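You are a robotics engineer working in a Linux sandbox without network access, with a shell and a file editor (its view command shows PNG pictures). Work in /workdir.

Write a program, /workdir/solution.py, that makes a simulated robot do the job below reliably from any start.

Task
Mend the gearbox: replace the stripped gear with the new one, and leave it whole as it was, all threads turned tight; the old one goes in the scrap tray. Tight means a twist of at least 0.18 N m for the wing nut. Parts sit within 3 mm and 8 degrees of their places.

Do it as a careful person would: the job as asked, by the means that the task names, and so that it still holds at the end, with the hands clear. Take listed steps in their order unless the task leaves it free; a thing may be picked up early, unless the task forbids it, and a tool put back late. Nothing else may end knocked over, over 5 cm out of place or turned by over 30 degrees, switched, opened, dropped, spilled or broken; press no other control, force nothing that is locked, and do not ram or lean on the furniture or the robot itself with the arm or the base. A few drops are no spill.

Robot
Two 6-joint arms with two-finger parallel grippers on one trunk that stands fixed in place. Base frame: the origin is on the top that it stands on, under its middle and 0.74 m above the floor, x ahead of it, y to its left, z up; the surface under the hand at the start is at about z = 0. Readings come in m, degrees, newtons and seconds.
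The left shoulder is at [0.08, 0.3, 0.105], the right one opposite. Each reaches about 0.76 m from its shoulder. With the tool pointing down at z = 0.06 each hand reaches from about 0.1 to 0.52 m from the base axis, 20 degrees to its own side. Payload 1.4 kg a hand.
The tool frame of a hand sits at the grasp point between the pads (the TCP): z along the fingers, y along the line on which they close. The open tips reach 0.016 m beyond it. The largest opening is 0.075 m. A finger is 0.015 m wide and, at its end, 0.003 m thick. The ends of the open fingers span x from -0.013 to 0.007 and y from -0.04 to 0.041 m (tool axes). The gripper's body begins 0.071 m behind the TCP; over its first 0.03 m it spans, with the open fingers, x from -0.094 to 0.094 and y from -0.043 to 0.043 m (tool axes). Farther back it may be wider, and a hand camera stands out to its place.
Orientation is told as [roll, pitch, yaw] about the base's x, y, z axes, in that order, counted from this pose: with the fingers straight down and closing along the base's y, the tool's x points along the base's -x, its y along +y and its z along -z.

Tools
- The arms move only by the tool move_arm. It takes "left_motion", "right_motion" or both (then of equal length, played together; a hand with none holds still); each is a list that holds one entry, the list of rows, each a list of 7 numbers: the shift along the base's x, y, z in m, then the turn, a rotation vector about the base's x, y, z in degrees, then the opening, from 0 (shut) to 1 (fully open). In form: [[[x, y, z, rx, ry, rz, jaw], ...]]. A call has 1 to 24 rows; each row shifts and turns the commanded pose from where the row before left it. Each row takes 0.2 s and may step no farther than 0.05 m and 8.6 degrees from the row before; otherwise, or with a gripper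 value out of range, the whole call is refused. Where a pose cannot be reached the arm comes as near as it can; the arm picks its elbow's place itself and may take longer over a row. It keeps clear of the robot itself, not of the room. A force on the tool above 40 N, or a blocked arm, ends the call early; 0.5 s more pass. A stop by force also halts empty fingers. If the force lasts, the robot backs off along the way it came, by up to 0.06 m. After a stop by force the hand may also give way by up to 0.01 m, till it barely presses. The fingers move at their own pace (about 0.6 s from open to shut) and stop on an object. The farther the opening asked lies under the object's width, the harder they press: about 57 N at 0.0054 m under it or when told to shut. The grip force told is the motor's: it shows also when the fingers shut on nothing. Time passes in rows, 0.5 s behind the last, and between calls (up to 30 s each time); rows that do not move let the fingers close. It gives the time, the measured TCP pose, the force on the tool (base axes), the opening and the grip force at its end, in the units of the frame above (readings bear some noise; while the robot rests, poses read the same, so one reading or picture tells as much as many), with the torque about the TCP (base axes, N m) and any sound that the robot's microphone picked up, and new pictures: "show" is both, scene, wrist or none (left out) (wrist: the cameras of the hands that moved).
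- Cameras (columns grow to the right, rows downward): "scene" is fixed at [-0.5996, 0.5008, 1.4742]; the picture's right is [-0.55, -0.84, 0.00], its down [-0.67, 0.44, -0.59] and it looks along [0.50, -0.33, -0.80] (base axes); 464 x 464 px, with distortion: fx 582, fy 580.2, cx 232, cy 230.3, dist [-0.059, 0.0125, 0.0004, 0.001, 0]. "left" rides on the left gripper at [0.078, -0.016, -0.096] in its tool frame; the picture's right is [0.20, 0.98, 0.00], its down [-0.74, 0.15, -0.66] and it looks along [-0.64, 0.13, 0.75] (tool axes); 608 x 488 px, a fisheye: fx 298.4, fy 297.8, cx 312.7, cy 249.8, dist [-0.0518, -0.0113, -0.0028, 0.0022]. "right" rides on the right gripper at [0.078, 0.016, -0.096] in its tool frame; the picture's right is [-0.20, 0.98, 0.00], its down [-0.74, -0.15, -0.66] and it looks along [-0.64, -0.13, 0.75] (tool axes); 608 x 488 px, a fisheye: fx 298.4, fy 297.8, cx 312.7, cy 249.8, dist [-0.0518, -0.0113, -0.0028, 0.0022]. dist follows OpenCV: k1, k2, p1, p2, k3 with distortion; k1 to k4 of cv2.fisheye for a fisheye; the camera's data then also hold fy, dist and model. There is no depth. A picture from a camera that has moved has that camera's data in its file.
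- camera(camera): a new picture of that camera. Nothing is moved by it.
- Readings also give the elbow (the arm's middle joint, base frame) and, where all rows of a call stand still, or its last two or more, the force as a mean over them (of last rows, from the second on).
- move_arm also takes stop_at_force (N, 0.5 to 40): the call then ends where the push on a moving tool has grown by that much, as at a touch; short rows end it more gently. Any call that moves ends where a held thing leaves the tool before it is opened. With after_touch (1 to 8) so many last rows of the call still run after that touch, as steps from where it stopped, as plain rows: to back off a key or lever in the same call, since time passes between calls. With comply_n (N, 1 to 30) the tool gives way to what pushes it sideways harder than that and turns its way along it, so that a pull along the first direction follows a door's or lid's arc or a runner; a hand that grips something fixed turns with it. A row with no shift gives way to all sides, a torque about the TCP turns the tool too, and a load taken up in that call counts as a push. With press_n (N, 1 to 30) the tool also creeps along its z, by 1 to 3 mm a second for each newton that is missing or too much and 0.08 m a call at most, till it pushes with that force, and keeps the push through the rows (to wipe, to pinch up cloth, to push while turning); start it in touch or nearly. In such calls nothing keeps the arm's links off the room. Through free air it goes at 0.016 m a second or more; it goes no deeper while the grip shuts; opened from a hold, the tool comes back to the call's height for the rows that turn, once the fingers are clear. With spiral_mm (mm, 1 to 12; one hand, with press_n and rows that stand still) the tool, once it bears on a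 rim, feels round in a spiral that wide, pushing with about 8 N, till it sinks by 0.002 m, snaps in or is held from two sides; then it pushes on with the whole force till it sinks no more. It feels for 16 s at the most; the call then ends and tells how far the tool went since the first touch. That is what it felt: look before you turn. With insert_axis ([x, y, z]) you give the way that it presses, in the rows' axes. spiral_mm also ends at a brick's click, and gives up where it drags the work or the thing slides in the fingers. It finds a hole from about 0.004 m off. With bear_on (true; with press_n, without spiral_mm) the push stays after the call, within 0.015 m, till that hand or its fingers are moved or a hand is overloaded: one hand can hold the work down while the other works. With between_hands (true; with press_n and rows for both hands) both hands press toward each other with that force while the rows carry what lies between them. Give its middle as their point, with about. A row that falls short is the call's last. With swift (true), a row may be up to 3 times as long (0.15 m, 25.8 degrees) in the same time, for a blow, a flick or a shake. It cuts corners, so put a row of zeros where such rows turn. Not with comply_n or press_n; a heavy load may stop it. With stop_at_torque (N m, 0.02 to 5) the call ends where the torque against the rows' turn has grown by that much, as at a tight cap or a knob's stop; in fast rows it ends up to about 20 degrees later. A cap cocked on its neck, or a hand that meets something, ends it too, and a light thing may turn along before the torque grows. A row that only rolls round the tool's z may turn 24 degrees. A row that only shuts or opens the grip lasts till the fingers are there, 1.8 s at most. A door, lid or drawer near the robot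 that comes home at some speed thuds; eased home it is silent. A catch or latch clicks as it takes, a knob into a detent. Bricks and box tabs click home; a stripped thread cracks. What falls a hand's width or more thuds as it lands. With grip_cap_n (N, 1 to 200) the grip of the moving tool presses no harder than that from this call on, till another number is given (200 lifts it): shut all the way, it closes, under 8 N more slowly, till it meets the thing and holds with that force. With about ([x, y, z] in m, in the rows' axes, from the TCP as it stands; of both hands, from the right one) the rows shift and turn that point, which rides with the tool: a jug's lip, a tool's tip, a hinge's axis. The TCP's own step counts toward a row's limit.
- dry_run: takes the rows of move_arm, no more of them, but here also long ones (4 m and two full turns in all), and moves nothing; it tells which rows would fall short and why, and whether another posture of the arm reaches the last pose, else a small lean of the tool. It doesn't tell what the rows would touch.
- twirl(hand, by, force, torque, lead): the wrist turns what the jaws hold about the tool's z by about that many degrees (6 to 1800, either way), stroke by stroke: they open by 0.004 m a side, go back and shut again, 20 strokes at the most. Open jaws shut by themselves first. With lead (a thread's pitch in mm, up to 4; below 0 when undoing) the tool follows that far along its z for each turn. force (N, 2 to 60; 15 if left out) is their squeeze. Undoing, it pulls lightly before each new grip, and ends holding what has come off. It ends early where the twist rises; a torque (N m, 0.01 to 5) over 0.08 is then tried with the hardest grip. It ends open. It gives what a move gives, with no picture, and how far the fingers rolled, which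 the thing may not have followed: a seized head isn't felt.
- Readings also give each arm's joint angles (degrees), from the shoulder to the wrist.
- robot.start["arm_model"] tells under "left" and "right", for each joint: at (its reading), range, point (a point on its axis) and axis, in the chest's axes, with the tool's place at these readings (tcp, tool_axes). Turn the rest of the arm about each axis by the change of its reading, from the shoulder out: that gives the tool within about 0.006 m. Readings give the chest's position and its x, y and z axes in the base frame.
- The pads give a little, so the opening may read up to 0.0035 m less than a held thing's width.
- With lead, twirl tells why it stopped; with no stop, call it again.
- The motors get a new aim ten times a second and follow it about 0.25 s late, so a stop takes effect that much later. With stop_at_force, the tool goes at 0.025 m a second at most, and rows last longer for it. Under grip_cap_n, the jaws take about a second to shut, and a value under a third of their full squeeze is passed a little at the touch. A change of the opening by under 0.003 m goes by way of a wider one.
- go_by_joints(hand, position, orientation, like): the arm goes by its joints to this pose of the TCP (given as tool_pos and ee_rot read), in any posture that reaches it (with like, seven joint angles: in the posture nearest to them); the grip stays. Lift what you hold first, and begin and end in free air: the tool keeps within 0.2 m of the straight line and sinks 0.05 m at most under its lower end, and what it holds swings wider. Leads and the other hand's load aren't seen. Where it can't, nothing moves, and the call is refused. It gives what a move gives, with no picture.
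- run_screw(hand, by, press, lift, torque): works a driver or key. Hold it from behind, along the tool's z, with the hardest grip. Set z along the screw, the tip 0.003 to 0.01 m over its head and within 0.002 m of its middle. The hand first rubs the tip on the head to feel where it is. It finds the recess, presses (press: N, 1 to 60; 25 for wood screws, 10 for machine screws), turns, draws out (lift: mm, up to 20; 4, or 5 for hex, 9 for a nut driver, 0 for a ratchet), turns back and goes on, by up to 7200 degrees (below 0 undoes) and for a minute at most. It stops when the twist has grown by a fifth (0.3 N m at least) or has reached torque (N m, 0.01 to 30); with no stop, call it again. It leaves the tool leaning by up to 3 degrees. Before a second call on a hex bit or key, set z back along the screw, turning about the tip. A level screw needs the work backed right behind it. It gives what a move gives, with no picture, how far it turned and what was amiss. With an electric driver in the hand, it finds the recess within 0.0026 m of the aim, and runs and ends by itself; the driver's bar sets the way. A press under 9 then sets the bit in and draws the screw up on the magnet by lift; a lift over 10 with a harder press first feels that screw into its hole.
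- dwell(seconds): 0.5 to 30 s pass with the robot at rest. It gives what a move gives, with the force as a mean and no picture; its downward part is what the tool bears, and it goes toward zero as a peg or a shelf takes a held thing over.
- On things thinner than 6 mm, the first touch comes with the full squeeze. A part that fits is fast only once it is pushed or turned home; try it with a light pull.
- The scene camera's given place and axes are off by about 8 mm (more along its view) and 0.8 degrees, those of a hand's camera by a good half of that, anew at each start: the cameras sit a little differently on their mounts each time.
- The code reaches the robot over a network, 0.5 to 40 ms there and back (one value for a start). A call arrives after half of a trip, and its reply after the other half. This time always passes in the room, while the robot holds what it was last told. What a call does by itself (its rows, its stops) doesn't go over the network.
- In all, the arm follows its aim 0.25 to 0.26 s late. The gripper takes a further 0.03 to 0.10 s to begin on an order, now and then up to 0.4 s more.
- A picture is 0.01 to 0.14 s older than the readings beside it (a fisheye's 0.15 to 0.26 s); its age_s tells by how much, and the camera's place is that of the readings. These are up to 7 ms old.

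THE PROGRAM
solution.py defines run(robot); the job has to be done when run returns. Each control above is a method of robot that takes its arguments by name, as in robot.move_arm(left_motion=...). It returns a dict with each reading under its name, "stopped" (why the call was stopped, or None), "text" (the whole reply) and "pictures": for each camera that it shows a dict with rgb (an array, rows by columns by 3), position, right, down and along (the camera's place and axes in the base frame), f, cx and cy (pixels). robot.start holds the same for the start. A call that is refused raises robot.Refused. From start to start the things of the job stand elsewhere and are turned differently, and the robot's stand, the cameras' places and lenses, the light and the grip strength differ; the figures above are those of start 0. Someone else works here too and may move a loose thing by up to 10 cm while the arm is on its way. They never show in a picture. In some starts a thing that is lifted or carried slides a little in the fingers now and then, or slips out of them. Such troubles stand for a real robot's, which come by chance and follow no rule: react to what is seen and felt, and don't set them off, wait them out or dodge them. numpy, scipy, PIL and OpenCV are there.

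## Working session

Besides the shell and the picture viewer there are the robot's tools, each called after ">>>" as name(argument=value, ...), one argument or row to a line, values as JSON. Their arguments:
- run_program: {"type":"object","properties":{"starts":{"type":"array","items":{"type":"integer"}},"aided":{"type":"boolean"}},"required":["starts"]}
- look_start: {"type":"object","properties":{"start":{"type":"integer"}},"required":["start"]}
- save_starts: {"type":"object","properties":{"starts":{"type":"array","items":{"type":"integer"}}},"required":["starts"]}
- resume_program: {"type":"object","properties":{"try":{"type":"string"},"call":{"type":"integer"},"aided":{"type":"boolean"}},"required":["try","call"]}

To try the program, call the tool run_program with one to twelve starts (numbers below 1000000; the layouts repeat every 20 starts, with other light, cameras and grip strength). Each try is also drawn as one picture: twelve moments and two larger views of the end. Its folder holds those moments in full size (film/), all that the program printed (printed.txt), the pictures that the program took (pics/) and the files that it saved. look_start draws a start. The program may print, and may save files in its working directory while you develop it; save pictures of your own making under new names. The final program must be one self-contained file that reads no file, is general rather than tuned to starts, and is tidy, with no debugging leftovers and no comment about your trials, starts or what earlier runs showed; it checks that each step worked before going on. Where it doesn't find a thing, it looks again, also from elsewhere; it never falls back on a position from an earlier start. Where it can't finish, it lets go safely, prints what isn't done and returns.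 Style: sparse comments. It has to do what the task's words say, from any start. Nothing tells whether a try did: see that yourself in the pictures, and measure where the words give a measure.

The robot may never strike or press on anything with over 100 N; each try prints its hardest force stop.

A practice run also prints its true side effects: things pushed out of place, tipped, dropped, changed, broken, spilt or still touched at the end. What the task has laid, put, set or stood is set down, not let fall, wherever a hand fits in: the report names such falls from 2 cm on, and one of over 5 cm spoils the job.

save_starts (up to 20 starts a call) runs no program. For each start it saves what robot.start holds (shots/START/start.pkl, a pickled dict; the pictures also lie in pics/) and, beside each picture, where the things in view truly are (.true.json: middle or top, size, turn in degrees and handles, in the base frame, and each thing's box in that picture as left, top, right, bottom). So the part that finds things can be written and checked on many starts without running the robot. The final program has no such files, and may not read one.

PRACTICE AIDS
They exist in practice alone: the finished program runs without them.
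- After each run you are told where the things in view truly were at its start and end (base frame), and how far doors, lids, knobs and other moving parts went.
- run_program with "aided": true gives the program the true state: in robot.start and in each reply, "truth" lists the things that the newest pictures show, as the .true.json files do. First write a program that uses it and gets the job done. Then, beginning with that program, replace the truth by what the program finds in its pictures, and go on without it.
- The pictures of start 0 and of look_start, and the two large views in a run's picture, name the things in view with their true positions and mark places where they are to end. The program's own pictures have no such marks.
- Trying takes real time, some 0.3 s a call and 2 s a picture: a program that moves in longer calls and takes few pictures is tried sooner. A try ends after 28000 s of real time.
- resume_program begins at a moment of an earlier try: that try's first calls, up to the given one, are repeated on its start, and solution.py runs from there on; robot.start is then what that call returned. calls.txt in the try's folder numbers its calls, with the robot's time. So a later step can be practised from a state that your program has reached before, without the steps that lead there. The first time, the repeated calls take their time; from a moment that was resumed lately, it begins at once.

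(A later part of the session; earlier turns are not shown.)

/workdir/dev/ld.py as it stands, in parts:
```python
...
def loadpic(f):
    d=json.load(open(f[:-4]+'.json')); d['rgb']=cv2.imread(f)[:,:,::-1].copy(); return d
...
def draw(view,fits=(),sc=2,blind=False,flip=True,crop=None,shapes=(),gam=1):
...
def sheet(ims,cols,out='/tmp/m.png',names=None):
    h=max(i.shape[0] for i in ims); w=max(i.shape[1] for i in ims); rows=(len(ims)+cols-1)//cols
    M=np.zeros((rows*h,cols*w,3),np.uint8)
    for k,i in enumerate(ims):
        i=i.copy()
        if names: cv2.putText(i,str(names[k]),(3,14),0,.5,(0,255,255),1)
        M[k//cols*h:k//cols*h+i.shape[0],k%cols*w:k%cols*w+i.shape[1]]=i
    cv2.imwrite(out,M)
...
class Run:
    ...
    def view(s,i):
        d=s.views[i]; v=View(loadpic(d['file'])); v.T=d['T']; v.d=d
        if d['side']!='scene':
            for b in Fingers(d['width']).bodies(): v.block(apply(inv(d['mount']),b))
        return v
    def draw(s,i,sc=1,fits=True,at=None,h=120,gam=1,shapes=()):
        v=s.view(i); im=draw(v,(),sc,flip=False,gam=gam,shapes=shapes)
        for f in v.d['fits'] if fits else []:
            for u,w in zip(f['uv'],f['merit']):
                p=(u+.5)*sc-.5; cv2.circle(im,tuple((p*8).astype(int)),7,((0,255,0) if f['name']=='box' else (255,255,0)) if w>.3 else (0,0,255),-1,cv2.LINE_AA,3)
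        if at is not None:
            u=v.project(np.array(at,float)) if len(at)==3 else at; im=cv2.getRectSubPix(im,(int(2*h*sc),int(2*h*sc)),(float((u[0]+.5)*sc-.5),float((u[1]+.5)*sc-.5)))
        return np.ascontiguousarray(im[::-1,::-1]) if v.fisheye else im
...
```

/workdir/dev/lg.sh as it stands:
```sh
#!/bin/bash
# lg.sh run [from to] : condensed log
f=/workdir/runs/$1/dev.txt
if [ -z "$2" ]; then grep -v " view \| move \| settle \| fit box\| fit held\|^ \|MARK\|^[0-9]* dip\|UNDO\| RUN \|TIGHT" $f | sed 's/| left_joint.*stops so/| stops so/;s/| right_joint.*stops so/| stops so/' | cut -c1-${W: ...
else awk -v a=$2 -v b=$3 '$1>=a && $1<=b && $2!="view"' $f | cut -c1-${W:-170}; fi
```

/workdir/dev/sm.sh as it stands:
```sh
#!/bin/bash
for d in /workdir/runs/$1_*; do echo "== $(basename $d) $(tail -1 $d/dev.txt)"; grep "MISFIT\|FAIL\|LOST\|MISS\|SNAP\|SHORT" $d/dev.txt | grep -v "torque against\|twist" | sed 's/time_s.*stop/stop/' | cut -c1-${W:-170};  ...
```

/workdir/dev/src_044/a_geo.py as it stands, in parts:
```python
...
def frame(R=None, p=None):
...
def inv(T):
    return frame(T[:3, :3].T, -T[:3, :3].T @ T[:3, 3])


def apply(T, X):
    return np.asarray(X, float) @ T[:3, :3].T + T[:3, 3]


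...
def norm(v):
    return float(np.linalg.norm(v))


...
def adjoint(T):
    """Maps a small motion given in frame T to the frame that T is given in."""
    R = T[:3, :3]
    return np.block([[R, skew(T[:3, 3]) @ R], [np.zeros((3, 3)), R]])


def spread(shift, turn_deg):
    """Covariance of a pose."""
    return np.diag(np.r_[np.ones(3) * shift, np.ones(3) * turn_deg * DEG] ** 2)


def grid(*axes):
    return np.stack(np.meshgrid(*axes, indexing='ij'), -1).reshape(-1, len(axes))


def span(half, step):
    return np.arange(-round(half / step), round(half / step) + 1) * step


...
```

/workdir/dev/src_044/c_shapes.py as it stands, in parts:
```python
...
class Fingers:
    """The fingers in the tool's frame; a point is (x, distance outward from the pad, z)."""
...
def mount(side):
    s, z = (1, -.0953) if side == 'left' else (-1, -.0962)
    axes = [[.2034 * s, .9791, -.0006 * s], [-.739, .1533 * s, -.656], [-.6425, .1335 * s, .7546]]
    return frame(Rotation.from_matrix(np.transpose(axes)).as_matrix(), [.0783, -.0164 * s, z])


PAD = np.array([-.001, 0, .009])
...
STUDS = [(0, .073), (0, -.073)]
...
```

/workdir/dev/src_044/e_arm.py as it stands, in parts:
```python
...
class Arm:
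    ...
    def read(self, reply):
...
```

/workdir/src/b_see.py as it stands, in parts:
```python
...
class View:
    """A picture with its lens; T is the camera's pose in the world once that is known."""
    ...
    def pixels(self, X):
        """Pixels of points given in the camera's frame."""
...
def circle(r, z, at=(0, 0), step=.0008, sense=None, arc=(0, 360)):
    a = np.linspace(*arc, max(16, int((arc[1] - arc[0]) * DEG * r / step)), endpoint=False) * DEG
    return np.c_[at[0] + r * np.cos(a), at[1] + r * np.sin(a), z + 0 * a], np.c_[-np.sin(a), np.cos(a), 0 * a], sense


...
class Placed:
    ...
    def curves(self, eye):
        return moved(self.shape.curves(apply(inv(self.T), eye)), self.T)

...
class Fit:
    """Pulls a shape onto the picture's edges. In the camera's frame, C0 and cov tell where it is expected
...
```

>>> run_program(
  starts=[192,193,195,196,198,199,200,201,202,203,205,206],
)

```text
start 192: the program ran to its end; ended at 996 s after 558 calls; force stops 0; side effects: none; picture: runs/045_start192/film.png
truly, at the start (base frame, m): new gear middle [0.376, 0.345, 0.018], turned 30.0 degrees; gearbox cover middle [0.31, 0.1, 0.072], turned -90.0 degrees; wing nut middle [0.31, 0.173, 0.073], turned -90.0 degrees; wing nut middle [0.31, 0.027, 0.073], turned -90.0 degrees; spline cap middle [0.31, 0.1, 0.108], turned -90.0 degrees; scrap tray top [0.32, -0.22, 0.004], turned -90.0 degrees; scrap tray middle [0.32, -0.22, 0.015], turned -90.0 degrees; parts bin middle [0.665, -0.43, 0.063], turned -88.0 degrees; leaflet middle [0.563, -0.007, 0.133], turned -96.0 degrees
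truly, at the end (base frame, m): gearbox cover middle [0.311, 0.101, 0.072], turned -90.0 degrees; wing nut middle [0.31, 0.173, 0.073], turned -89.0 degrees; wing nut middle [0.31, 0.027, 0.073], turned -91.0 degrees; spline cap middle [0.31, 0.1, 0.108], turned -90.0 degrees; stripped gear middle [0.325, -0.22, 0.022], turned -130.0 degrees; scrap tray top [0.32, -0.22, 0.004], turned -90.0 degrees; scrap tray middle [0.32, -0.22, 0.015], turned -90.0 degrees; parts bin middle [0.665, -0.43, 0.063], turned -88.0 degrees
DONE

start 193: the program ran to its end; ended at 1007 s after 543 calls; force stops 0; side effects: none; picture: runs/045_start193/film.png
truly, at the start (base frame, m): new gear middle [0.364, 0.242, 0.018], turned -126.0 degrees; gearbox cover middle [0.31, 0.0, 0.072], turned -90.0 degrees; wing nut middle [0.31, 0.073, 0.073], turned -90.0 degrees; wing nut middle [0.31, -0.073, 0.073], turned -90.0 degrees; spline cap middle [0.31, 0.0, 0.108], turned -90.0 degrees; scrap tray top [0.32, -0.32, 0.004], turned -90.0 degrees; scrap tray middle [0.32, -0.32, 0.015], turned -90.0 degrees; leaflet middle [0.61, -0.101, 0.133], turned -83.0 degrees; parts bin middle [0.665, -0.53, 0.063], turned -88.0 degrees
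truly, at the end (base frame, m): gearbox cover middle [0.31, 0.001, 0.072], turned -90.0 degrees; wing nut middle [0.31, 0.073, 0.073], turned -88.0 degrees; wing nut middle [0.31, -0.073, 0.073], turned -116.0 degrees; spline cap middle [0.31, 0.0, 0.108], turned -94.0 degrees; stripped gear middle [0.322, -0.318, 0.022], turned -144.0 degrees; scrap tray top [0.32, -0.32, 0.004], turned -90.0 degrees; scrap tray middle [0.32, -0.32, 0.015], turned -90.0 degrees; parts bin middle [0.665, -0.53, 0.063], turned -88.0 degrees; leaflet middle [0.61, -0.101, 0.133], turned -83.0 degrees
DONE

start 195: the program ran to its end; ended at 990 s after 551 calls; force stops 0; side effects: none; picture: runs/045_start195/film.png
truly, at the start (base frame, m): new gear middle [0.287, 0.319, 0.018], turned 177.0 degrees; gearbox cover middle [0.36, 0.1, 0.072], turned -90.0 degrees; wing nut middle [0.36, 0.173, 0.073], turned -90.0 degrees; wing nut middle [0.36, 0.027, 0.073], turned -90.0 degrees; spline cap middle [0.36, 0.1, 0.108], turned -90.0 degrees; scrap tray top [0.37, -0.22, 0.004], turned -90.0 degrees; scrap tray middle [0.37, -0.22, 0.015], turned -90.0 degrees; parts bin middle [0.715, -0.43, 0.063], turned -88.0 degrees; leaflet middle [0.684, 0.042, 0.133], turned -78.0 degrees
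truly, at the end (base frame, m): gearbox cover middle [0.359, 0.101, 0.072], turned -90.0 degrees; wing nut middle [0.36, 0.173, 0.073], turned -90.0 degrees; wing nut middle [0.36, 0.027, 0.073], turned -89.0 degrees; spline cap middle [0.36, 0.1, 0.108], turned -89.0 degrees; stripped gear middle [0.375, -0.219, 0.022], turned -127.0 degrees; scrap tray top [0.37, -0.22, 0.004], turned -90.0 degrees; scrap tray middle [0.37, -0.22, 0.015], turned -90.0 degrees
DONE

start 196: the program ran to its end; ended at 1017 s after 560 calls; force stops 0; side effects: none; picture: runs/045_start196/film.png
truly, at the start (base frame, m): new gear middle [0.369, 0.275, 0.018], turned -149.0 degrees; gearbox cover middle [0.31, 0.05, 0.072], turned -90.0 degrees; wing nut middle [0.31, 0.123, 0.073], turned -90.0 degrees; wing nut middle [0.31, -0.023, 0.073], turned -90.0 degrees; spline cap middle [0.31, 0.05, 0.108], turned -90.0 degrees; scrap tray top [0.32, -0.27, 0.004], turned -90.0 degrees; scrap tray middle [0.32, -0.27, 0.015], turned -90.0 degrees; leaflet middle [0.604, 0.031, 0.133], turned -92.0 degrees; parts bin middle [0.665, -0.48, 0.063], turned -88.0 degrees
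truly, at the end (base frame, m): gearbox cover middle [0.309, 0.051, 0.072], turned -90.0 degrees; wing nut middle [0.31, 0.123, 0.073], turned 173.0 degrees; wing nut middle [0.31, -0.023, 0.073], turned -131.0 degrees; spline cap middle [0.31, 0.05, 0.108], turned -90.0 degrees; stripped gear middle [0.325, -0.27, 0.022], turned -137.0 degrees; scrap tray top [0.32, -0.27, 0.004], turned -90.0 degrees; scrap tray middle [0.32, -0.27, 0.015], turned -90.0 degrees; parts bin middle [0.665, -0.48, 0.063], turned -88.0 degrees
DONE

start 198: the program ran to its end; ended at 1220 s after 680 calls; force stops 0; side effects: none; picture: runs/045_start198/film.png
truly, at the start (base frame, m): new gear middle [0.231, 0.348, 0.018], turned 31.0 degrees; gearbox cover middle [0.26, 0.1, 0.072], turned -90.0 degrees; wing nut middle [0.26, 0.173, 0.073], turned -90.0 degrees; wing nut middle [0.26, 0.027, 0.073], turned -90.0 degrees; spline cap middle [0.26, 0.1, 0.108], turned -90.0 degrees; scrap tray top [0.27, -0.22, 0.004], turned -90.0 degrees; scrap tray middle [0.27, -0.22, 0.015], turned -90.0 degrees; parts bin middle [0.615, -0.43, 0.063], turned -88.0 degrees; leaflet middle [0.557, 0.041, 0.133], turned -87.0 degrees
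truly, at the end (base frame, m): gearbox cover middle [0.26, 0.1, 0.072], turned -89.0 degrees; wing nut middle [0.26, 0.173, 0.073], turned -91.0 degrees; wing nut middle [0.26, 0.027, 0.073], turned 41.0 degrees; spline cap middle [0.26, 0.1, 0.108], turned -93.0 degrees; stripped gear middle [0.274, -0.217, 0.022], turned -136.0 degrees; scrap tray top [0.27, -0.22, 0.004], turned -90.0 degrees; scrap tray middle [0.27, -0.22, 0.015], turned -90.0 degrees; parts bin middle [0.615, -0.43, 0.063], turned -88.0 degrees
DONE

start 199: the program ran to its end; ended at 1007 s after 560 calls; force stops 0; side effects: none; picture: runs/045_start199/film.png
truly, at the start (base frame, m): new gear middle [0.245, 0.218, 0.018], turned 155.0 degrees; gearbox cover middle [0.31, 0.05, 0.072], turned -90.0 degrees; wing nut middle [0.31, 0.123, 0.073], turned -90.0 degrees; wing nut middle [0.31, -0.023, 0.073], turned -90.0 degrees; spline cap middle [0.31, 0.05, 0.108], turned -90.0 degrees; scrap tray top [0.32, -0.27, 0.004], turned -90.0 degrees; scrap tray middle [0.32, -0.27, 0.015], turned -90.0 degrees; leaflet middle [0.635, -0.076, 0.133], turned -82.0 degrees; parts bin middle [0.665, -0.48, 0.063], turned -88.0 degrees
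truly, at the end (base frame, m): gearbox cover middle [0.31, 0.051, 0.072], turned -90.0 degrees; wing nut middle [0.31, 0.123, 0.073], turned -89.0 degrees; wing nut middle [0.31, -0.023, 0.073], turned -92.0 degrees; spline cap middle [0.31, 0.05, 0.108], turned -91.0 degrees; stripped gear middle [0.323, -0.269, 0.022], turned -140.0 degrees; scrap tray top [0.32, -0.27, 0.004], turned -90.0 degrees; scrap tray middle [0.32, -0.27, 0.015], turned -90.0 degrees; parts bin middle [0.665, -0.48, 0.063], turned -88.0 degrees
DONE

start 200: the program ran to its end; ended at 997 s after 565 calls; force stops 0; side effects: none; picture: runs/045_start200/film.png
truly, at the start (base frame, m): new gear middle [0.27, 0.321, 0.018], turned 151.0 degrees; gearbox cover middle [0.31, 0.05, 0.072], turned -90.0 degrees; wing nut middle [0.31, 0.123, 0.073], turned -90.0 degrees; wing nut middle [0.31, -0.023, 0.073], turned -90.0 degrees; spline cap middle [0.31, 0.05, 0.108], turned -90.0 degrees; scrap tray top [0.32, -0.27, 0.004], turned -90.0 degrees; scrap tray middle [0.32, -0.27, 0.015], turned -90.0 degrees; leaflet middle [0.599, 0.079, 0.133], turned -70.0 degrees; parts bin middle [0.665, -0.48, 0.063], turned -88.0 degrees
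truly, at the end (base frame, m): gearbox cover middle [0.311, 0.051, 0.072], turned -90.0 degrees; wing nut middle [0.31, 0.123, 0.073], turned -91.0 degrees; wing nut middle [0.31, -0.023, 0.073], turned -87.0 degrees; spline cap middle [0.31, 0.05, 0.108], turned -89.0 degrees; stripped gear middle [0.324, -0.268, 0.022], turned -136.0 degrees; scrap tray top [0.32, -0.27, 0.004], turned -90.0 degrees; scrap tray middle [0.32, -0.27, 0.015], turned -90.0 degrees; parts bin middle [0.665, -0.48, 0.063], turned -88.0 degrees
DONE

start 201: the program ran to its end; ended at 989 s after 550 calls; force stops 0; side effects: none; picture: runs/045_start201/film.png
truly, at the start (base frame, m): new gear middle [0.367, 0.334, 0.018], turned 166.0 degrees; gearbox cover middle [0.31, 0.1, 0.072], turned -90.0 degrees; wing nut middle [0.31, 0.173, 0.073], turned -90.0 degrees; wing nut middle [0.31, 0.027, 0.073], turned -90.0 degrees; spline cap middle [0.31, 0.1, 0.108], turned -90.0 degrees; scrap tray top [0.32, -0.22, 0.004], turned -90.0 degrees; scrap tray middle [0.32, -0.22, 0.015], turned -90.0 degrees; leaflet middle [0.651, 0.2, 0.133], turned -82.0 degrees; parts bin middle [0.665, -0.43, 0.063], turned -88.0 degrees
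truly, at the end (base frame, m): gearbox cover middle [0.31, 0.101, 0.072], turned -90.0 degrees; wing nut middle [0.31, 0.173, 0.073], turned -140.0 degrees; wing nut middle [0.31, 0.027, 0.073], turned -90.0 degrees; spline cap middle [0.31, 0.1, 0.108], turned -90.0 degrees; stripped gear middle [0.323, -0.219, 0.022], turned -130.0 degrees; scrap tray top [0.32, -0.22, 0.004], turned -90.0 degrees; scrap tray middle [0.32, -0.22, 0.015], turned -90.0 degrees; parts bin middle [0.665, -0.43, 0.063], turned -88.0 degrees; leaflet middle [0.651, 0.2, 0.133], turned -82.0 degrees
DONE

start 202: the program ran to its end; ended at 976 s after 547 calls; force stops 0; side effects: none; picture: runs/045_start202/film.png
truly, at the start (base frame, m): new gear middle [0.371, 0.293, 0.018], turned 7.0 degrees; gearbox cover middle [0.31, 0.1, 0.072], turned -90.0 degrees; wing nut middle [0.31, 0.173, 0.073], turned -90.0 degrees; wing nut middle [0.31, 0.027, 0.073], turned -90.0 degrees; spline cap middle [0.31, 0.1, 0.108], turned -90.0 degrees; scrap tray top [0.32, -0.22, 0.004], turned -90.0 degrees; scrap tray middle [0.32, -0.22, 0.015], turned -90.0 degrees; parts bin middle [0.665, -0.43, 0.063], turned -88.0 degrees; leaflet middle [0.617, 0.052, 0.133], turned -98.0 degrees
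truly, at the end (base frame, m): gearbox cover middle [0.311, 0.1, 0.072], turned -90.0 degrees; wing nut middle [0.31, 0.173, 0.073], turned -85.0 degrees; wing nut middle [0.31, 0.027, 0.073], turned -94.0 degrees; spline cap middle [0.31, 0.1, 0.108], turned -88.0 degrees; stripped gear middle [0.326, -0.218, 0.022], turned -133.0 degrees; scrap tray top [0.32, -0.22, 0.004], turned -90.0 degrees; scrap tray middle [0.32, -0.22, 0.015], turned -90.0 degrees; parts bin middle [0.665, -0.43, 0.063], turned -88.0 degrees
DONE

start 203: the program ran to its end; ended at 1046 s after 598 calls; force stops 0; side effects: none; picture: runs/045_start203/film.png
truly, at the start (base frame, m): new gear middle [0.197, 0.381, 0.018], turned 158.0 degrees; gearbox cover middle [0.36, 0.1, 0.072], turned -90.0 degrees; wing nut middle [0.36, 0.173, 0.073], turned -90.0 degrees; wing nut middle [0.36, 0.027, 0.073], turned -90.0 degrees; spline cap middle [0.36, 0.1, 0.108], turned -90.0 degrees; scrap tray top [0.37, -0.22, 0.004], turned -90.0 degrees; scrap tray middle [0.37, -0.22, 0.015], turned -90.0 degrees; parts bin middle [0.715, -0.43, 0.063], turned -88.0 degrees; leaflet middle [0.668, -0.025, 0.133], turned -94.0 degrees
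truly, at the end (base frame, m): gearbox cover middle [0.36, 0.101, 0.072], turned -90.0 degrees; wing nut middle [0.36, 0.173, 0.073], turned -101.0 degrees; wing nut middle [0.36, 0.027, 0.073], turned 86.0 degrees; spline cap middle [0.36, 0.1, 0.108], turned -89.0 degrees; stripped gear middle [0.377, -0.216, 0.022], turned -131.0 degrees; scrap tray top [0.37, -0.22, 0.004], turned -90.0 degrees; scrap tray middle [0.37, -0.22, 0.015], turned -90.0 degrees; parts bin middle [0.715, -0.43, 0.063], turned -88.0 degrees
DONE

start 205: the program ran to its end; ended at 1043 s after 578 calls; force stops 0; side effects: none; picture: runs/045_start205/film.png
truly, at the start (base frame, m): new gear middle [0.248, 0.303, 0.018], turned -165.0 degrees; gearbox cover middle [0.26, 0.1, 0.072], turned -90.0 degrees; wing nut middle [0.26, 0.173, 0.073], turned -90.0 degrees; wing nut middle [0.26, 0.027, 0.073], turned -90.0 degrees; spline cap middle [0.26, 0.1, 0.108], turned -90.0 degrees; scrap tray top [0.27, -0.22, 0.004], turned -90.0 degrees; scrap tray middle [0.27, -0.22, 0.015], turned -90.0 degrees; leaflet middle [0.57, 0.202, 0.133], turned -85.0 degrees; parts bin middle [0.615, -0.43, 0.063], turned -88.0 degrees
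truly, at the end (base frame, m): gearbox cover middle [0.261, 0.101, 0.072], turned -90.0 degrees; wing nut middle [0.26, 0.173, 0.073], turned -88.0 degrees; wing nut middle [0.26, 0.027, 0.073], turned -99.0 degrees; spline cap middle [0.26, 0.1, 0.108], turned 21.0 degrees; stripped gear middle [0.272, -0.216, 0.022], turned -136.0 degrees; scrap tray top [0.27, -0.22, 0.004], turned -90.0 degrees; scrap tray middle [0.27, -0.22, 0.015], turned -90.0 degrees; leaflet middle [0.57, 0.202, 0.133], turned -85.0 degrees; parts bin middle [0.615, -0.43, 0.063], turned -88.0 degrees
DONE

start 206: the program ran to its end; ended at 1030 s after 560 calls; force stops 0; side effects: none; picture: runs/045_start206/film.png
truly, at the start (base frame, m): new gear middle [0.265, 0.279, 0.018], turned -6.0 degrees; gearbox cover middle [0.26, 0.0, 0.072], turned -90.0 degrees; wing nut middle [0.26, 0.073, 0.073], turned -90.0 degrees; wing nut middle [0.26, -0.073, 0.073], turned -90.0 degrees; spline cap middle [0.26, 0.0, 0.108], turned -90.0 degrees; scrap tray top [0.27, -0.32, 0.004], turned -90.0 degrees; scrap tray middle [0.27, -0.32, 0.015], turned -90.0 degrees; leaflet middle [0.554, -0.058, 0.133], turned -87.0 degrees; parts bin middle [0.615, -0.53, 0.063], turned -88.0 degrees
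truly, at the end (base frame, m): gearbox cover middle [0.26, 0.001, 0.072], turned -90.0 degrees; wing nut middle [0.26, 0.073, 0.073], turned -91.0 degrees; wing nut middle [0.26, -0.073, 0.073], turned -88.0 degrees; spline cap middle [0.26, 0.0, 0.108], turned -91.0 degrees; stripped gear middle [0.269, -0.318, 0.022], turned -151.0 degrees; scrap tray top [0.27, -0.32, 0.004], turned -90.0 degrees; scrap tray middle [0.27, -0.32, 0.015], turned -90.0 degrees; parts bin middle [0.615, -0.53, 0.063], turned -88.0 degrees; leaflet middle [0.554, -0.058, 0.133], turned -87.0 degrees
DONE
```

```bash
cd /workdir && cp dev/final_044.py solution.py; dev/sm.sh 045 | grep -v "SNAP\|torque grew" | cut -c1-130; W=130 dev/lg.sh 045_start198 | grep -v "SNAP\|ANCHOR\|torque grew\|TOUCH\|HELD" | sed -n '/STEP 0/,$p' | head -90
```

```text
== 045_start192 558 real 2089 sim 995.8
126 MISS 0.0201 [-1.5 -0.4  3. ]
== 045_start193 543 real 2196 sim 1007.1
== 045_start195 551 real 2209 sim 990.1
== 045_start196 560 real 2222 sim 1016.9
== 045_start198 680 real 2493 sim 1219.9
62 MISS 0.0027 [-3.2  0.  -3.3]
71 MISS 0.0028 [-2.6  1.8 -2.8]
140 MISS 0.0028 [-3.6 -1.1 -1.6]
550 MISFIT the first wing nut does not catch the thread
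625 MISS 0.0028 [ 2.9  0.1 -2.8]
== 045_start199 560 real 2128 sim 1007.4
== 045_start200 565 real 2119 sim 997.3
== 045_start201 550 real 2051 sim 988.5
== 045_start202 547 real 2071 sim 976.4
== 045_start203 598 real 2365 sim 1045.7
== 045_start205 578 real 2175 sim 1043.1
47 SHORT stopped in row 23 (left hand): the held thing left the tool; the commanded pose is now the measured one
47 LOST cap [-0.1724  0.5037  0.0743] elbow: [0.065, -0.3031, 0.369]
== 045_start206 560 real 2119 sim 1030.5
34 STEP 0 take off the cap 49.7
54 fit cap 0.77 123 [-229.45  500.27    4.69   -0.48    0.36   -0.  ]
54 STEP 1 take off the first wing nut 80.3
62 MISS 0.0027 [-3.2  0.  -3.3]
71 MISS 0.0028 [-2.6  1.8 -2.8]
121 PULL 15.4 [0.1, -0.3, -3.3] []
131 fit first wing nut 0.59 178 [-304.45  433.09    1.82    0.16   -0.1    48.32]
131 STEP 2 take off the second wing nut 214.9
140 MISS 0.0028 [-3.6 -1.1 -1.6]
146 PULL 2.5 [-2.1, 2.1, -8.3] []
195 PULL 13.8 [-1.9, 2.9, -3.1] []
204 fit second wing nut 0.7 174 [ 24.32 156.93   0.22   0.04   0.02  34.98]
204 STEP 3 take off the cover 348.6
223 fit cover 0.63 428 [-40.26 458.15   2.4    0.04   0.24  59.11]
223 STEP 4 take off the bearing 375.8
242 fit bearing 0.75 199 [ 19.5  334.92   1.45   0.     0.    -0.  ]
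242 STEP 5 scrap the stripped gear 403.8
256 fit tray 0.92 61 [  13.22 -322.08    1.11    0.02    0.1    -0.24]
256 tray [ 0.0131 -0.322 ] 0.48
264 fit stripped gear 0.67 376 [  13.29 -319.78    4.66   -0.21    0.04   14.68]
264 STEP 6 fit the new gear 435.2
266 fit new gear 0.73 396 [-28.84 248.25   1.56   0.23   0.25  61.03]
267 GRASP True [ -1.   2.  37.  -3.  -8. -49.] lean 8 clear 36
269 fit new gear 0.64 377 [-28.7  248.94   1.78   0.33   0.36   0.76]
271 fit new gear 0.62 322 [-28.71 248.55   1.49   0.37   0.2   60.73]
288 ENTER new gear [ -1.2   1.3 108.8   3.4   3.7  -0. ]
294 SEAT new gear [ 0.4 -0.2 33.5 -0.5 -0.  -0.1] [1.0, 0.2, 6.6] []
298 fit shaft new gear 0.76 112 [-0.38  0.75  0.86 -0.34 -0.17  3.75]
298 STEP 7 fit the bearing 476.9
300 fit bearing 0.78 198 [ 20.3  334.73   2.23  -0.08   0.04  -0.  ]
301 GRASP True [ -1.   1.  18.  -1.  -3. -49.] lean 3 clear 10
303 fit bearing 0.83 199 [ 20.81 334.84   1.1    0.1   -0.14   0.  ]
307 fit bearing 0.78 199 [ 20.71 334.69   3.85   0.24  -0.16  -0.  ]
325 ENTER bearing [  0.4  -0.2 115.6   0.6   1.    0.3]
327 SEAT bearing [ 4.  -2.8 69.  -2.8 -2.5  0.3] [1.2, 0.4, 3.6] []
331 fit shaft bearing 0.8 162 [-0.29  0.14  0.22 -0.04 -0.05  0.  ]
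331 STEP 8 fit the cover 519.3
333 fit cover 0.16 431 [-54.75 443.4   -1.6    0.08   0.38 155.45]
333 fit cover 0.7 389 [ 35.88 466.36   2.92   0.06   0.59  56.56]
334 GRASP True [-2.  0. 30. -0. -7.  0.] lean 7 clear 155
336 fit cover 0.63 418 [ 35.7  466.27   3.24  -0.04   0.25  56.29]
338 fit cover 0.6 410 [ 34.71 466.14   3.04   0.11   0.03  56.32]
356 ENTER cover [ -0.    0.2 112.8   2.2   2.3  -0.6]
362 SEAT cover [-0.5  0.7 56.4 -0.5 -0.3  0.2] [0.9, 0.2, 5.8] []
366 fit shaft cover 0.65 373 [ 0.2   0.18  0.33 -0.1   0.36  0.74]
366 STEP 9 fit the second wing nut 566.2
368 fit second wing nut 0.63 181 [ 24.48 156.35  -0.12   0.01   0.18  34.12]
369 GRASP True [  0.   3.  19.  -9.  -9. -90.] lean 12 clear 16
371 fit second wing nut 0.6 183 [ 25.18 155.42  -0.33   0.06  -0.01  35.9 ]
375 fit second wing nut 0.59 170 [ 25.74 156.38   1.34   0.01   0.05  34.29]
393 PULL 1.1 [-4.7, 4.4, -10.0] []
437 SHORT time_s: 759.1 | left_tool_pos: [0.2667, 0.0402, 0.0888] | left_ee_rot: [-1.6, -11.0, -96.5] | left_force: [0.6, 0.4, -0.
449 fit shaft second wing nut 0.65 152 [  0.02  -0.22  -0.07   0.05  -0.12 131.4 ]
449 STEP 10 fit the first wing nut 770.4
454 fit first wing nut 0.59 183 [-300.74  434.15   -0.27    0.2    -0.37   48.76]
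455 GRASP True [ -0.   3.  19.  -9.  -9. -90.] lean 12 clear 37
457 fit first wing nut 0.58 179 [-301.85  435.09    0.85    0.09    0.04 -133.74]
461 fit first wing nut 0.56 170 [-303.02  435.46    1.73   -0.01    0.15   46.92]
478 PULL 9.4 [0.0, 0.4, -2.8] []
492 PULL 8.0 [1.2, -0.8, -2.6] []
506 PULL 8.1 [1.3, 0.6, -3.1] []
520 PULL 6.6 [-0.2, 0.3, -2.1] []
535 PULL 7.9 [-0.8, -0.3, -2.8] []
549 PULL 9.1 [0.6, 1.4, -2.9] []
550 MISFIT the first wing nut does not catch the thread
559 fit first wing nut 0.56 185 [-301.53  428.13    0.92    0.04    0.1    29.71]
561 fit first wing nut 0.59 208 [-300.25  428.86   -0.93    0.      0.02   37.62]
562 GRASP True [ -0.   3.  19.  -9.  -9. -90.] lean 12 clear 39
564 fit first wing nut 0.6 174 [-301.27  428.05    1.1     0.09    0.06   29.37]
568 fit first wing nut 0.58 170 [-301.55  428.79    2.04    0.08    0.11   30.05]
582 PULL 1.0 [-1.7, 1.8, -12.9] []
625 MISS 0.0028 [ 2.9  0.1 -2.8]
630 SHORT time_s: 1153.8 | left_tool_pos: [0.265, 0.1861, 0.0862] | left_ee_rot: [-1.4, -11.2, -97.8] | left_force: [-0.7, 1.8, -0
639 fit shaft first wing nut 0.56 163 [-0.53  0.26  0.18 -0.13 -0.25 -1.39]
639 STEP 11 fit the cap 1162.3
643 fit cap 0.82 122 [-226.24  501.36    1.37   -0.46    0.11   -0.  ]
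644 GRASP True [ -1.   1.  22.  -1.  -3. -49.] lean 3 clear 117
646 fit cap 0.79 122 [-226.3   501.7     2.78   -0.31    0.3     0.  ]
648 fit cap 0.72 123 [-227.31  500.93    2.88    0.19   -0.22   -0.  ]
667 ENTER cap [  1.3   1.3 107.3   3.4   3.3  -0.5]
669 SEAT cap [ 1.8  1.3 92.6  0.1 -0.1 -0.2] [3.0, -1.5, 10.1] []
676 fit shaft cap 0.63 124 [ 0.63  0.03  0.16 -0.13  0.42  0.  ]
676 DONE
680 real 2493 sim 1219.9
```

```bash
cd /workdir && W=130 dev/lg.sh 045_start205 | grep -i "cap\|LOST\|END" | head -30
```

```text
34 STEP 0 take off the cap 48.9
47 LOST cap [-0.1724  0.5037  0.0743] elbow: [0.065, -0.3031, 0.369]
51 fit fallen cap 0.05 124 [-173.59  506.22    3.32   -1.45   -0.97  129.22]
51 fit fallen cap 0.93 125 [-57.29 462.79   3.96   1.07   0.62  -0.  ]
51 END 0.032 0.75 0.0
51 fit cap 0.9 125 [-57.39 463.7    3.37   0.4    0.28  -0.  ]
55 fit cap 0.9 124 [-58.11 462.86   2.     0.05   0.21  -0.  ]
57 fit cap 0.88 124 [-58.21 463.36   1.92  -0.1    0.2   -0.  ]
72 fit cap 0.88 122 [-202.47  501.56    3.36    0.1     0.19    0.  ]
537 STEP 11 fit the cap 986.8
541 fit cap 0.86 122 [-202.41  503.59    1.8    -0.15    0.08   -0.  ]
544 fit cap 0.81 122 [-201.2   502.6     3.56    0.29   -0.08    0.  ]
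546 fit cap 0.85 122 [-202.72  503.14    2.97    0.23   -0.07    0.  ]
565 ENTER cap [ -0.7  -0.  109.    3.    3.    0.1]
567 SEAT cap [-0.7 -0.8 93.5 -0.   0.4  0.2] [2.2, -2.6, 8.6] []
574 fit shaft cap 0.91 124 [-0.22 -0.04  0.14 -0.04 -0.05  0.  ]
```

```bash
cd /workdir && W=130 dev/lg.sh 045_start198 461 494 | grep -v settle; echo ...; W=130 dev/lg.sh 045_start198 568 583 | grep -v settle; python - <<'E'
exec(open('dev/ld.py').read())
R=Run('045_start198')
ids=[i for i,v in enumerate(R.views) if 461<=v['n']<=582]
print([(i,R.views[i]['n']) for i in ids])
ids=[ids[k] for k in (0,1,2,3,5,7)]+ids[-4:-1]+[ids[-1]]
ims=[]
for i in ids:
    v=R.view(i); u=v.pixels(apply(inv(v.d['mount']),[0,0,.012]))
    ims.append(R.draw(i,sc=2,at=u,h=75,shapes=[circle(.003,.07,STUDS[0])[0]]))
sheet(ims,5,names=[R.views[i]['n'] for i in ids])
E
```

```text
461 fit box 0.0 0 [-0.  0.  0.  0.  0.  0.]
461 fit first wing nut 0.56 170 [-303.02  435.46    1.73   -0.01    0.15   46.92]
465 fit box 0.0 0 [-0.  0.  0.  0.  0.  0.]
466 move 4 [ 0.06 -0.21 -0.06  0.05 -0.03 -0.08] [ 0.3  0.4  1.1  0.2  0.1 -0.2] [-1.3, -0.8, -2.9] 
466 HELD 0.7
468 move 23 [-0.34  0.05 -0.23  0.32  0.48  0.07] [ 1.7  3.3  0.9  0.5 -0.2  0.6] [2.7, -2.2, 1.8] 
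469 fit box 0.63 420 [-1.24 -1.12 -0.41  0.05  0.21 -0.13]
469 fit held 0.32 98 [-2.15 -4.09 -0.14  1.72 -1.24 -5.41]
470 move 2 [ 0.07 -0.11 -0.21  0.1   0.13  0.07] [ 0.5 -0.3  1.4 -0.  -0.3 -0. ] [-1.5, -0.8, 1.5] 
471 fit box 0.62 404 [0.31 0.25 0.24 0.02 0.05 0.03]
476 dip [-0.   0.   1.9 -1.1 -1.9  0.6] [-2.5, 0.5, 2.7] 
477 move 22 [-0.08 -0.22  0.09  0.43  0.81 -0.67] [ 0.   3.7  0.5  0.8 -0.3 -0.6] [-2.5, -0.3, -0.8] 
478 move 3 [ 0.1   0.18 -0.08  0.13  0.13  0.3 ] [-0.5  0.1 -0.4  0.3  0.2  0.2] [0.0, 0.4, -2.8] 
478 PULL 9.4 [0.0, 0.4, -2.8] []
480 move 30 [-0.04 -0.06  0.28 -0.24  0.04 -0.38] [-0.2  0.7 -1.   0.1  0.  -0.4] [2.0, -1.3, 1.5] 
481 fit box 0.65 430 [-0.41 -0.21 -0.25  0.03  0.04 -0.05]
481 fit held 0.48 96 [-2.24 -3.93  0.24  1.28 -1.26 -5.73]
482 move 2 [ 0.31 -0.27  0.35 -0.13  0.22 -0.07] [-1.6 -0.4 -0.5  0.2 -0.2 -0.5] [3.7, -2.5, 1.6] 
483 fit box 0.62 410 [ 0.06  0.12  0.17 -0.03  0.02  0.  ]
490 dip [-0.8 -0.   1.8 -1.3 -2.5  0.2] [-1.3, 2.1, 1.7] 
491 move 22 [-0.09  0.09 -0.1   0.69 -0.18 -0.25] [-2.2  1.2  0.2  0.1  0.7 -0.1] [-2.9, 2.1, 1.2] 
492 move 3 [ 0.01 -0.11 -0.11  0.15  0.05  0.28] [-0.3  0.3  1.   0.1 -0.   0.3] [1.2, -0.8, -2.6] 
492 PULL 8.0 [1.2, -0.8, -2.6] []
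494 move 30 [ 0.04 -0.   -0.01  0.08  0.06 -0.09] [-0.3  0.2  0.   0.1  0.  -0.1] [3.1, -1.9, 3.1] 
...
568 fit box 0.0 0 [-0.  0.  0.  0.  0.  0.]
568 fit first wing nut 0.58 170 [-301.55  428.79    2.04    0.08    0.11   30.05]
571 fit box 0.0 0 [-0.  0.  0.  0.  0.  0.]
572 move 4 [-0.01 -0.32  0.03  0.01  0.04  0.02] [-0.2 -0.   1.1  0.3  0.1  0. ] [-1.1, -0.8, -3.0] 
572 HELD 1.1
574 move 23 [-0.01  0.07 -0.09 -0.31  0.03 -0.06] [ 1.6 -0.8  0.1 -0.1 -0.3 -0.1] [3.5, -1.7, 1.7] 
575 fit box 0.64 423 [-0.55 -0.52 -0.28  0.02  0.12 -0.05]
575 fit held 0.32 138 [ 0.96 -1.3   0.69  0.33  0.95  6.7 ]
576 move 2 [ 0.01  0.3  -0.38  0.04 -0.08 -0.04] [ 1.2 -1.1  0.5 -0.1  0.  -0.1] [1.1, 0.4, 2.7] 
577 fit box 0.61 407 [-0.2   0.06  0.13  0.05  0.02 -0.03]
580 dip [-0.2 -0.4  2.  -1.  -1.5 -0.1] [-3.0, 2.6, 2.2] 
581 move 22 [-0.04 -0.05 -0.3   0.71  0.63 -0.02] [-0.3  3.   1.5  0.8 -0.   0. ] [-3.4, 0.2, -0.2] 
582 move 3 [ 0.05 -0.2  -1.6   1.6   0.08  0.02] [ 0.5 -0.5  8.   0.  -0.2 -0.1] [-1.7, 1.8, -12.9] 
582 PULL 1.0 [-1.7, 1.8, -12.9] []
[(91, 461), (92, 465), (93, 469), (94, 471), (95, 481), (96, 483), (97, 495), (98, 497), (99, 509), (100, 511), (101, 523), (102, 525), (103, 538), (104, 540), (105, 554), (106, 559), (107, 561), (108, 564), (109, 568), (110, 571), (111, 575), (112, 577)]
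```

View /tmp/m.png

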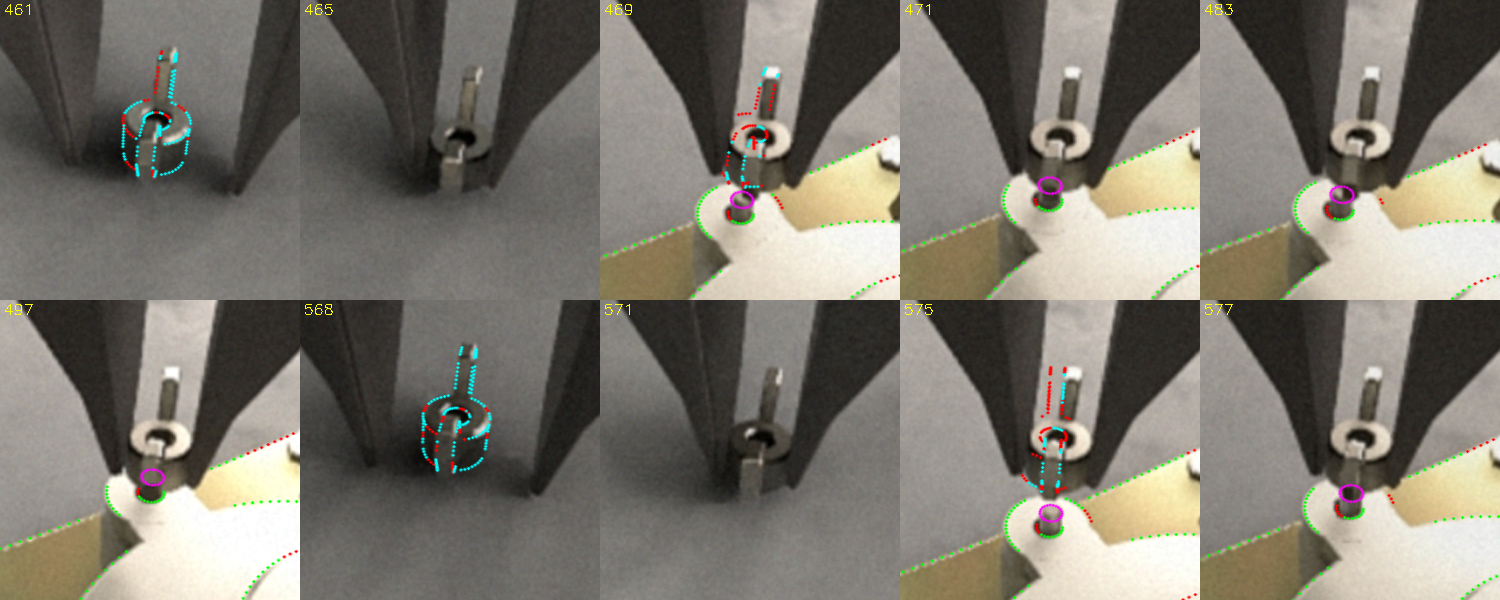

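```bash
cd /workdir && cat > /tmp/t7.py <<'E'
exec(open('dev/ld.py').read())
rows=[]
for d in sorted(glob.glob('runs/04[15]_*')+glob.glob('runs/03[89]_*')):
    try: R=Run(d)
    except Exception: continue
    L=open(d+'/dev.txt').read()
    out=[]
    for side in ('left','right'):
        ms=[v['mount'] for v in R.views if v['side']==side]
        if not ms: continue
        m=ms[-1]; n=mount(side)
        # where the pad point appears, relative to nominal, in the tool frame
        e=apply(n@inv(m),PAD)-PAD
        out.append((e*1e3).round(1))
    print(d[5:],*out,'MISS',L.count(' MISS '),'PULLS',L.count(' PULL '))
R=Run('045_start198')
ims=[]
for i in (0,93,111):
    if i==0: i=[k for k,v in enumerate(R.views) if v['side']=='left'][0]
    v=R.view(i); M=inv(v.d['mount']); u=v.pixels(apply(M,[0,0,.0]))
    eye=v.d['mount'][:3,3]
    X=np.vstack([c[0] for c in Fingers(v.d['width']).curves(eye)])
    ims.append(R.draw(i,sc=2,at=u,h=130,fits=False,gam=.6,shapes=[apply(v.T@M,X)]))
sheet(ims,3)
E
python /tmp/t7.py
```

```text
038_start148 [ 3.6  0.4 -4.3] [ 3.1 -0.3 -2.4] MISS 0 PULLS 4
038_start149 [ 7.1 -3.5 -6.7] [  6.9   1.7 -11. ] MISS 0 PULLS 4
038_start150 [-3.5 -4.7  1.9] [-5.4  0.2 -3.1] MISS 0 PULLS 4
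038_start151 [-4.2  2.5 10.6] [-3.  -2.7 -0.7] MISS 0 PULLS 4
038_start152 [-8.3 -1.8  2.4] [ 5.5  2.7 -1.8] MISS 0 PULLS 4
038_start153 [-2.2  2.8  4.6] [ 0.8 -1.5 -1.7] MISS 0 PULLS 4
038_start154 [-0.5 -5.4  5.1] [-1.8  3.2  3.8] MISS 0 PULLS 4
038_start155 [-4.8 -1.9  1. ] [-4.  -0.  -3.2] MISS 0 PULLS 4
038_start156 [-8.6  1.6  1.1] [ 3.  -1.3  4.7] MISS 0 PULLS 4
038_start157 [-1.8  1.4  0.4] [-3.8  1.8 -5. ] MISS 0 PULLS 4
038_start158 [-6.3  0.5  9.2] [ 1.7  0.5 -8.4] MISS 0 PULLS 4
038_start159 [0.6 3.  0.9] [-3.4  1.3  1.6] MISS 0 PULLS 4
039_start160 [ 2.5  0.  -8. ] [-1.4  4.3 -7.9] MISS 0 PULLS 4
039_start161 [ 10.5  -3.4 -11.3] [ 2.7 -2.8  0.6] MISS 0 PULLS 4
039_start162 [-3.2  2.   2.2] [ 5.9  2.  -8.3] MISS 0 PULLS 4
039_start163 [-0.6 -5.8  3.3] [-10.3  -3.6   4.5] MISS 0 PULLS 4
039_start164 [ 4.4 -3.3 -7.7] [-8.5  3.4  3.6] MISS 0 PULLS 4
039_start165 [ 0.8 -7.7 -6.4] MISS 0 PULLS 0
039_start166 [-2.8  0.8  9.8] [-0.5 -1.7  2.6] MISS 0 PULLS 4
039_start167 [-8.8 -0.1  8.3] [ 5.   0.4 -6.5] MISS 0 PULLS 6
039_start168 [-5.5  5.9  3.4] [-2.8 -5.1  2. ] MISS 0 PULLS 4
039_start169 [5.3 0.9 0.1] [-8.1 -2.4  2.3] MISS 0 PULLS 4
039_start170 [ 1.6  0.5 -4.8] [ 0.5 -7.4  1.8] MISS 7 PULLS 4
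039_start171 [1.8 0.7 5.7] [-0.4 -1.5 -1.6] MISS 0 PULLS 4
041_start164 [ 4.4 -3.3 -7.7] [-8.5  3.4  3.6] MISS 0 PULLS 4
041_start165 [ 5.6 -4.5  0.1] [ 0.8 -7.7 -6.4] MISS 0 PULLS 4
041_start172 [ 5.4 -2.6 -2.3] [ 1.  -0.8 -3.8] MISS 0 PULLS 4
041_start173 [-3.   2.3 -0.5] [-3.3 -2.7  1.8] MISS 0 PULLS 4
041_start174 [ 2.  -2.8 -1.7] [-2.7  1.8  2.1] MISS 0 PULLS 4
041_start175 [-3.5  0.6 -3.9] [-6.3 -4.9  8.6] MISS 0 PULLS 4
041_start176 [-4.4 -0.9  0.3] [ 1.9  3.8 -0.4] MISS 0 PULLS 4
041_start177 [ 4.1  5.8 -1.4] [ 0.3 -2.8  2. ] MISS 0 PULLS 2
041_start178 [ 2.5 -0.4 -4.8] [-6.7 -0.4  2.1] MISS 0 PULLS 4
041_start179 [ 7.7  1.8 -3.9] [ 5.1  6.  -9.3] MISS 0 PULLS 4
041_start180 [-5.2  0.4  4.5] [-1.1  0.7  6.3] MISS 0 PULLS 4
041_start181 [ 1.9  5.1 -1.4] [-1.9  4.1 -5.2] MISS 0 PULLS 4
045_start192 [-5.5 -1.4  6.7] [ 1.8 -2.6  5.1] MISS 1 PULLS 4
045_start193 [-2.7  2.3  4.4] [-2.2  2.3  5.2] MISS 0 PULLS 4
045_start195 [-1.1 -0.7  4.2] [-1.3 -2.9  5.6] MISS 0 PULLS 4
045_start196 [-0.8  6.9 -6. ] [ 4.3 -1.1 -2.8] MISS 0 PULLS 4
045_start198 [-3.5 -4.4 12.7] [ 7.5  3.4 -7.3] MISS 4 PULLS 11
045_start199 [-2.9 -5.1  2.3] [ 2.2  0.3 -5. ] MISS 0 PULLS 4
045_start200 [-3.5 -1.6  5.2] [-6.5  1.5  4.9] MISS 0 PULLS 4
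045_start201 [-7.8 -0.9  8.7] [-1.9 -4.2  6.3] MISS 0 PULLS 4
045_start202 [ 2.1 -1.2  2.2] [-1.7 -6.6  1.3] MISS 0 PULLS 4
045_start203 [-6.9  3.   2.9] [ 1.8  5.  -5.1] MISS 0 PULLS 4
045_start205 [ 5.6  1.3 -2.8] [-2.6 -4.3  3. ] MISS 0 PULLS 4
045_start206 [-5.2  2.   4.8] [1.1 4.3 4.3] MISS 0 PULLS 4
```

View /tmp/m.png

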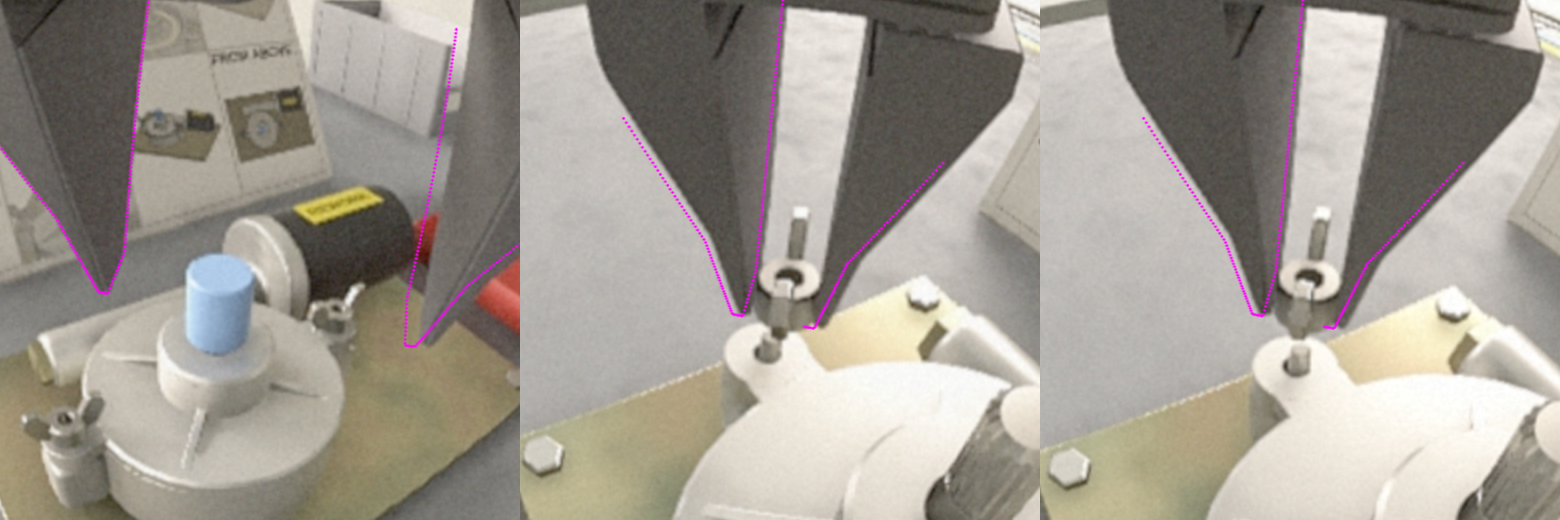

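```bash
cd /workdir && cat > /tmp/t8.py <<'E'
exec(open('dev/ld.py').read())
def fit(pic,side,width,starts,sig=(8,4,2,1.2,1.2)):
    nominal=mount(side); cov=adjoint(nominal)@spread([.004,.004,.007],.5)@adjoint(nominal).T; v=View(pic)
    f=max((Fit(v,Fingers(width),inv(nominal),cov,sigmas=sig,start=frame(p=d)@inv(nominal)) for d in starts),key=lambda f:f.score)
    return f.score,(apply(f.C,PAD)-apply(inv(nominal),PAD))*1e3
old=[[0,0,dz] for dz in (0,-.008,.008)]; wide=grid(span(.005,.005),span(.005,.005),span(.012,.006))
out=[]
files=sorted(glob.glob('runs/04[145]_*/pics/000_left.png')+glob.glob('runs/04[145]_*/pics/000_right.png')+glob.glob('shots/*/pics/000_left.png')+glob.glob('shots/*/pics/000_right.png'))
for f in files:
    side='left' if 'left' in f else 'right'; pic=loadpic(f)
    a=fit(pic,side,.075,old); t=time.time(); b=fit(pic,side,.075,wide,(4,2,1.2,1.2)); t=time.time()-t
    out.append((f,a,b))
    if norm(a[1]-b[1])>1 or b[0]<.55: print(f,round(a[0],2),a[1].round(1),round(b[0],2),b[1].round(1),round(t,1),flush=True)
A=np.array([o[1][0] for o in out]);B=np.array([o[2][0] for o in out]); print(len(out),np.percentile(A,[0,5,25,50,95]),np.percentile(B,[0,5,25,50,95]),np.array([o[2][1] for o in out]).std(0),np.abs([o[2][1] for o in out]).max(0))
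E
time python /tmp/t8.py
```

```text
runs/045_start198/pics/000_left.png 0.68 [-5.  -6.5 11.3] 0.93 [-6.7 -5.3  3.8] 0.3
152 [0.6756 0.8292 0.8989 0.9227 0.9515] [0.7374 0.8422 0.9004 0.9239 0.9516] [2.9857 2.7688 5.7166] [ 7.7238  8.387  12.7143]
real	0m58.619s
user	0m56.919s
sys	0m0.897s
```

>>> save_starts(
  starts=[170,167,1020,1021,1022,1023,1024,1025,1026,1027,1028,1029,1030,1031,1032,1033,1034,1035,1036,1037],
)

```text
shots/170: start.pkl, pics/000_scene.true.json, pics/000_right.true.json, pics/000_left.true.json
shots/167: start.pkl, pics/000_scene.true.json, pics/000_right.true.json, pics/000_left.true.json
shots/1020: start.pkl, pics/000_scene.true.json, pics/000_right.true.json, pics/000_left.true.json
shots/1021: start.pkl, pics/000_scene.true.json, pics/000_right.true.json, pics/000_left.true.json
shots/1022: start.pkl, pics/000_scene.true.json, pics/000_right.true.json, pics/000_left.true.json
shots/1023: start.pkl, pics/000_scene.true.json, pics/000_right.true.json, pics/000_left.true.json
shots/1024: start.pkl, pics/000_scene.true.json, pics/000_right.true.json, pics/000_left.true.json
shots/1025: start.pkl, pics/000_scene.true.json, pics/000_right.true.json, pics/000_left.true.json
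shots/1026: start.pkl, pics/000_scene.true.json, pics/000_right.true.json, pics/000_left.true.json
shots/1027: start.pkl, pics/000_scene.true.json, pics/000_right.true.json, pics/000_left.true.json
shots/1028: start.pkl, pics/000_scene.true.json, pics/000_right.true.json, pics/000_left.true.json
shots/1029: start.pkl, pics/000_scene.true.json, pics/000_right.true.json, pics/000_left.true.json
shots/1030: start.pkl, pics/000_scene.true.json, pics/000_right.true.json, pics/000_left.true.json
shots/1031: start.pkl, pics/000_scene.true.json, pics/000_right.true.json, pics/000_left.true.json
shots/1032: start.pkl, pics/000_scene.true.json, pics/000_right.true.json, pics/000_left.true.json
shots/1033: start.pkl, pics/000_scene.true.json, pics/000_right.true.json, pics/000_left.true.json
shots/1034: start.pkl, pics/000_scene.true.json, pics/000_right.true.json, pics/000_left.true.json
shots/1035: start.pkl, pics/000_scene.true.json, pics/000_right.true.json, pics/000_left.true.json
shots/1036: start.pkl, pics/000_scene.true.json, pics/000_right.true.json, pics/000_left.true.json
shots/1037: start.pkl, pics/000_scene.true.json, pics/000_right.true.json, pics/000_left.true.json
```

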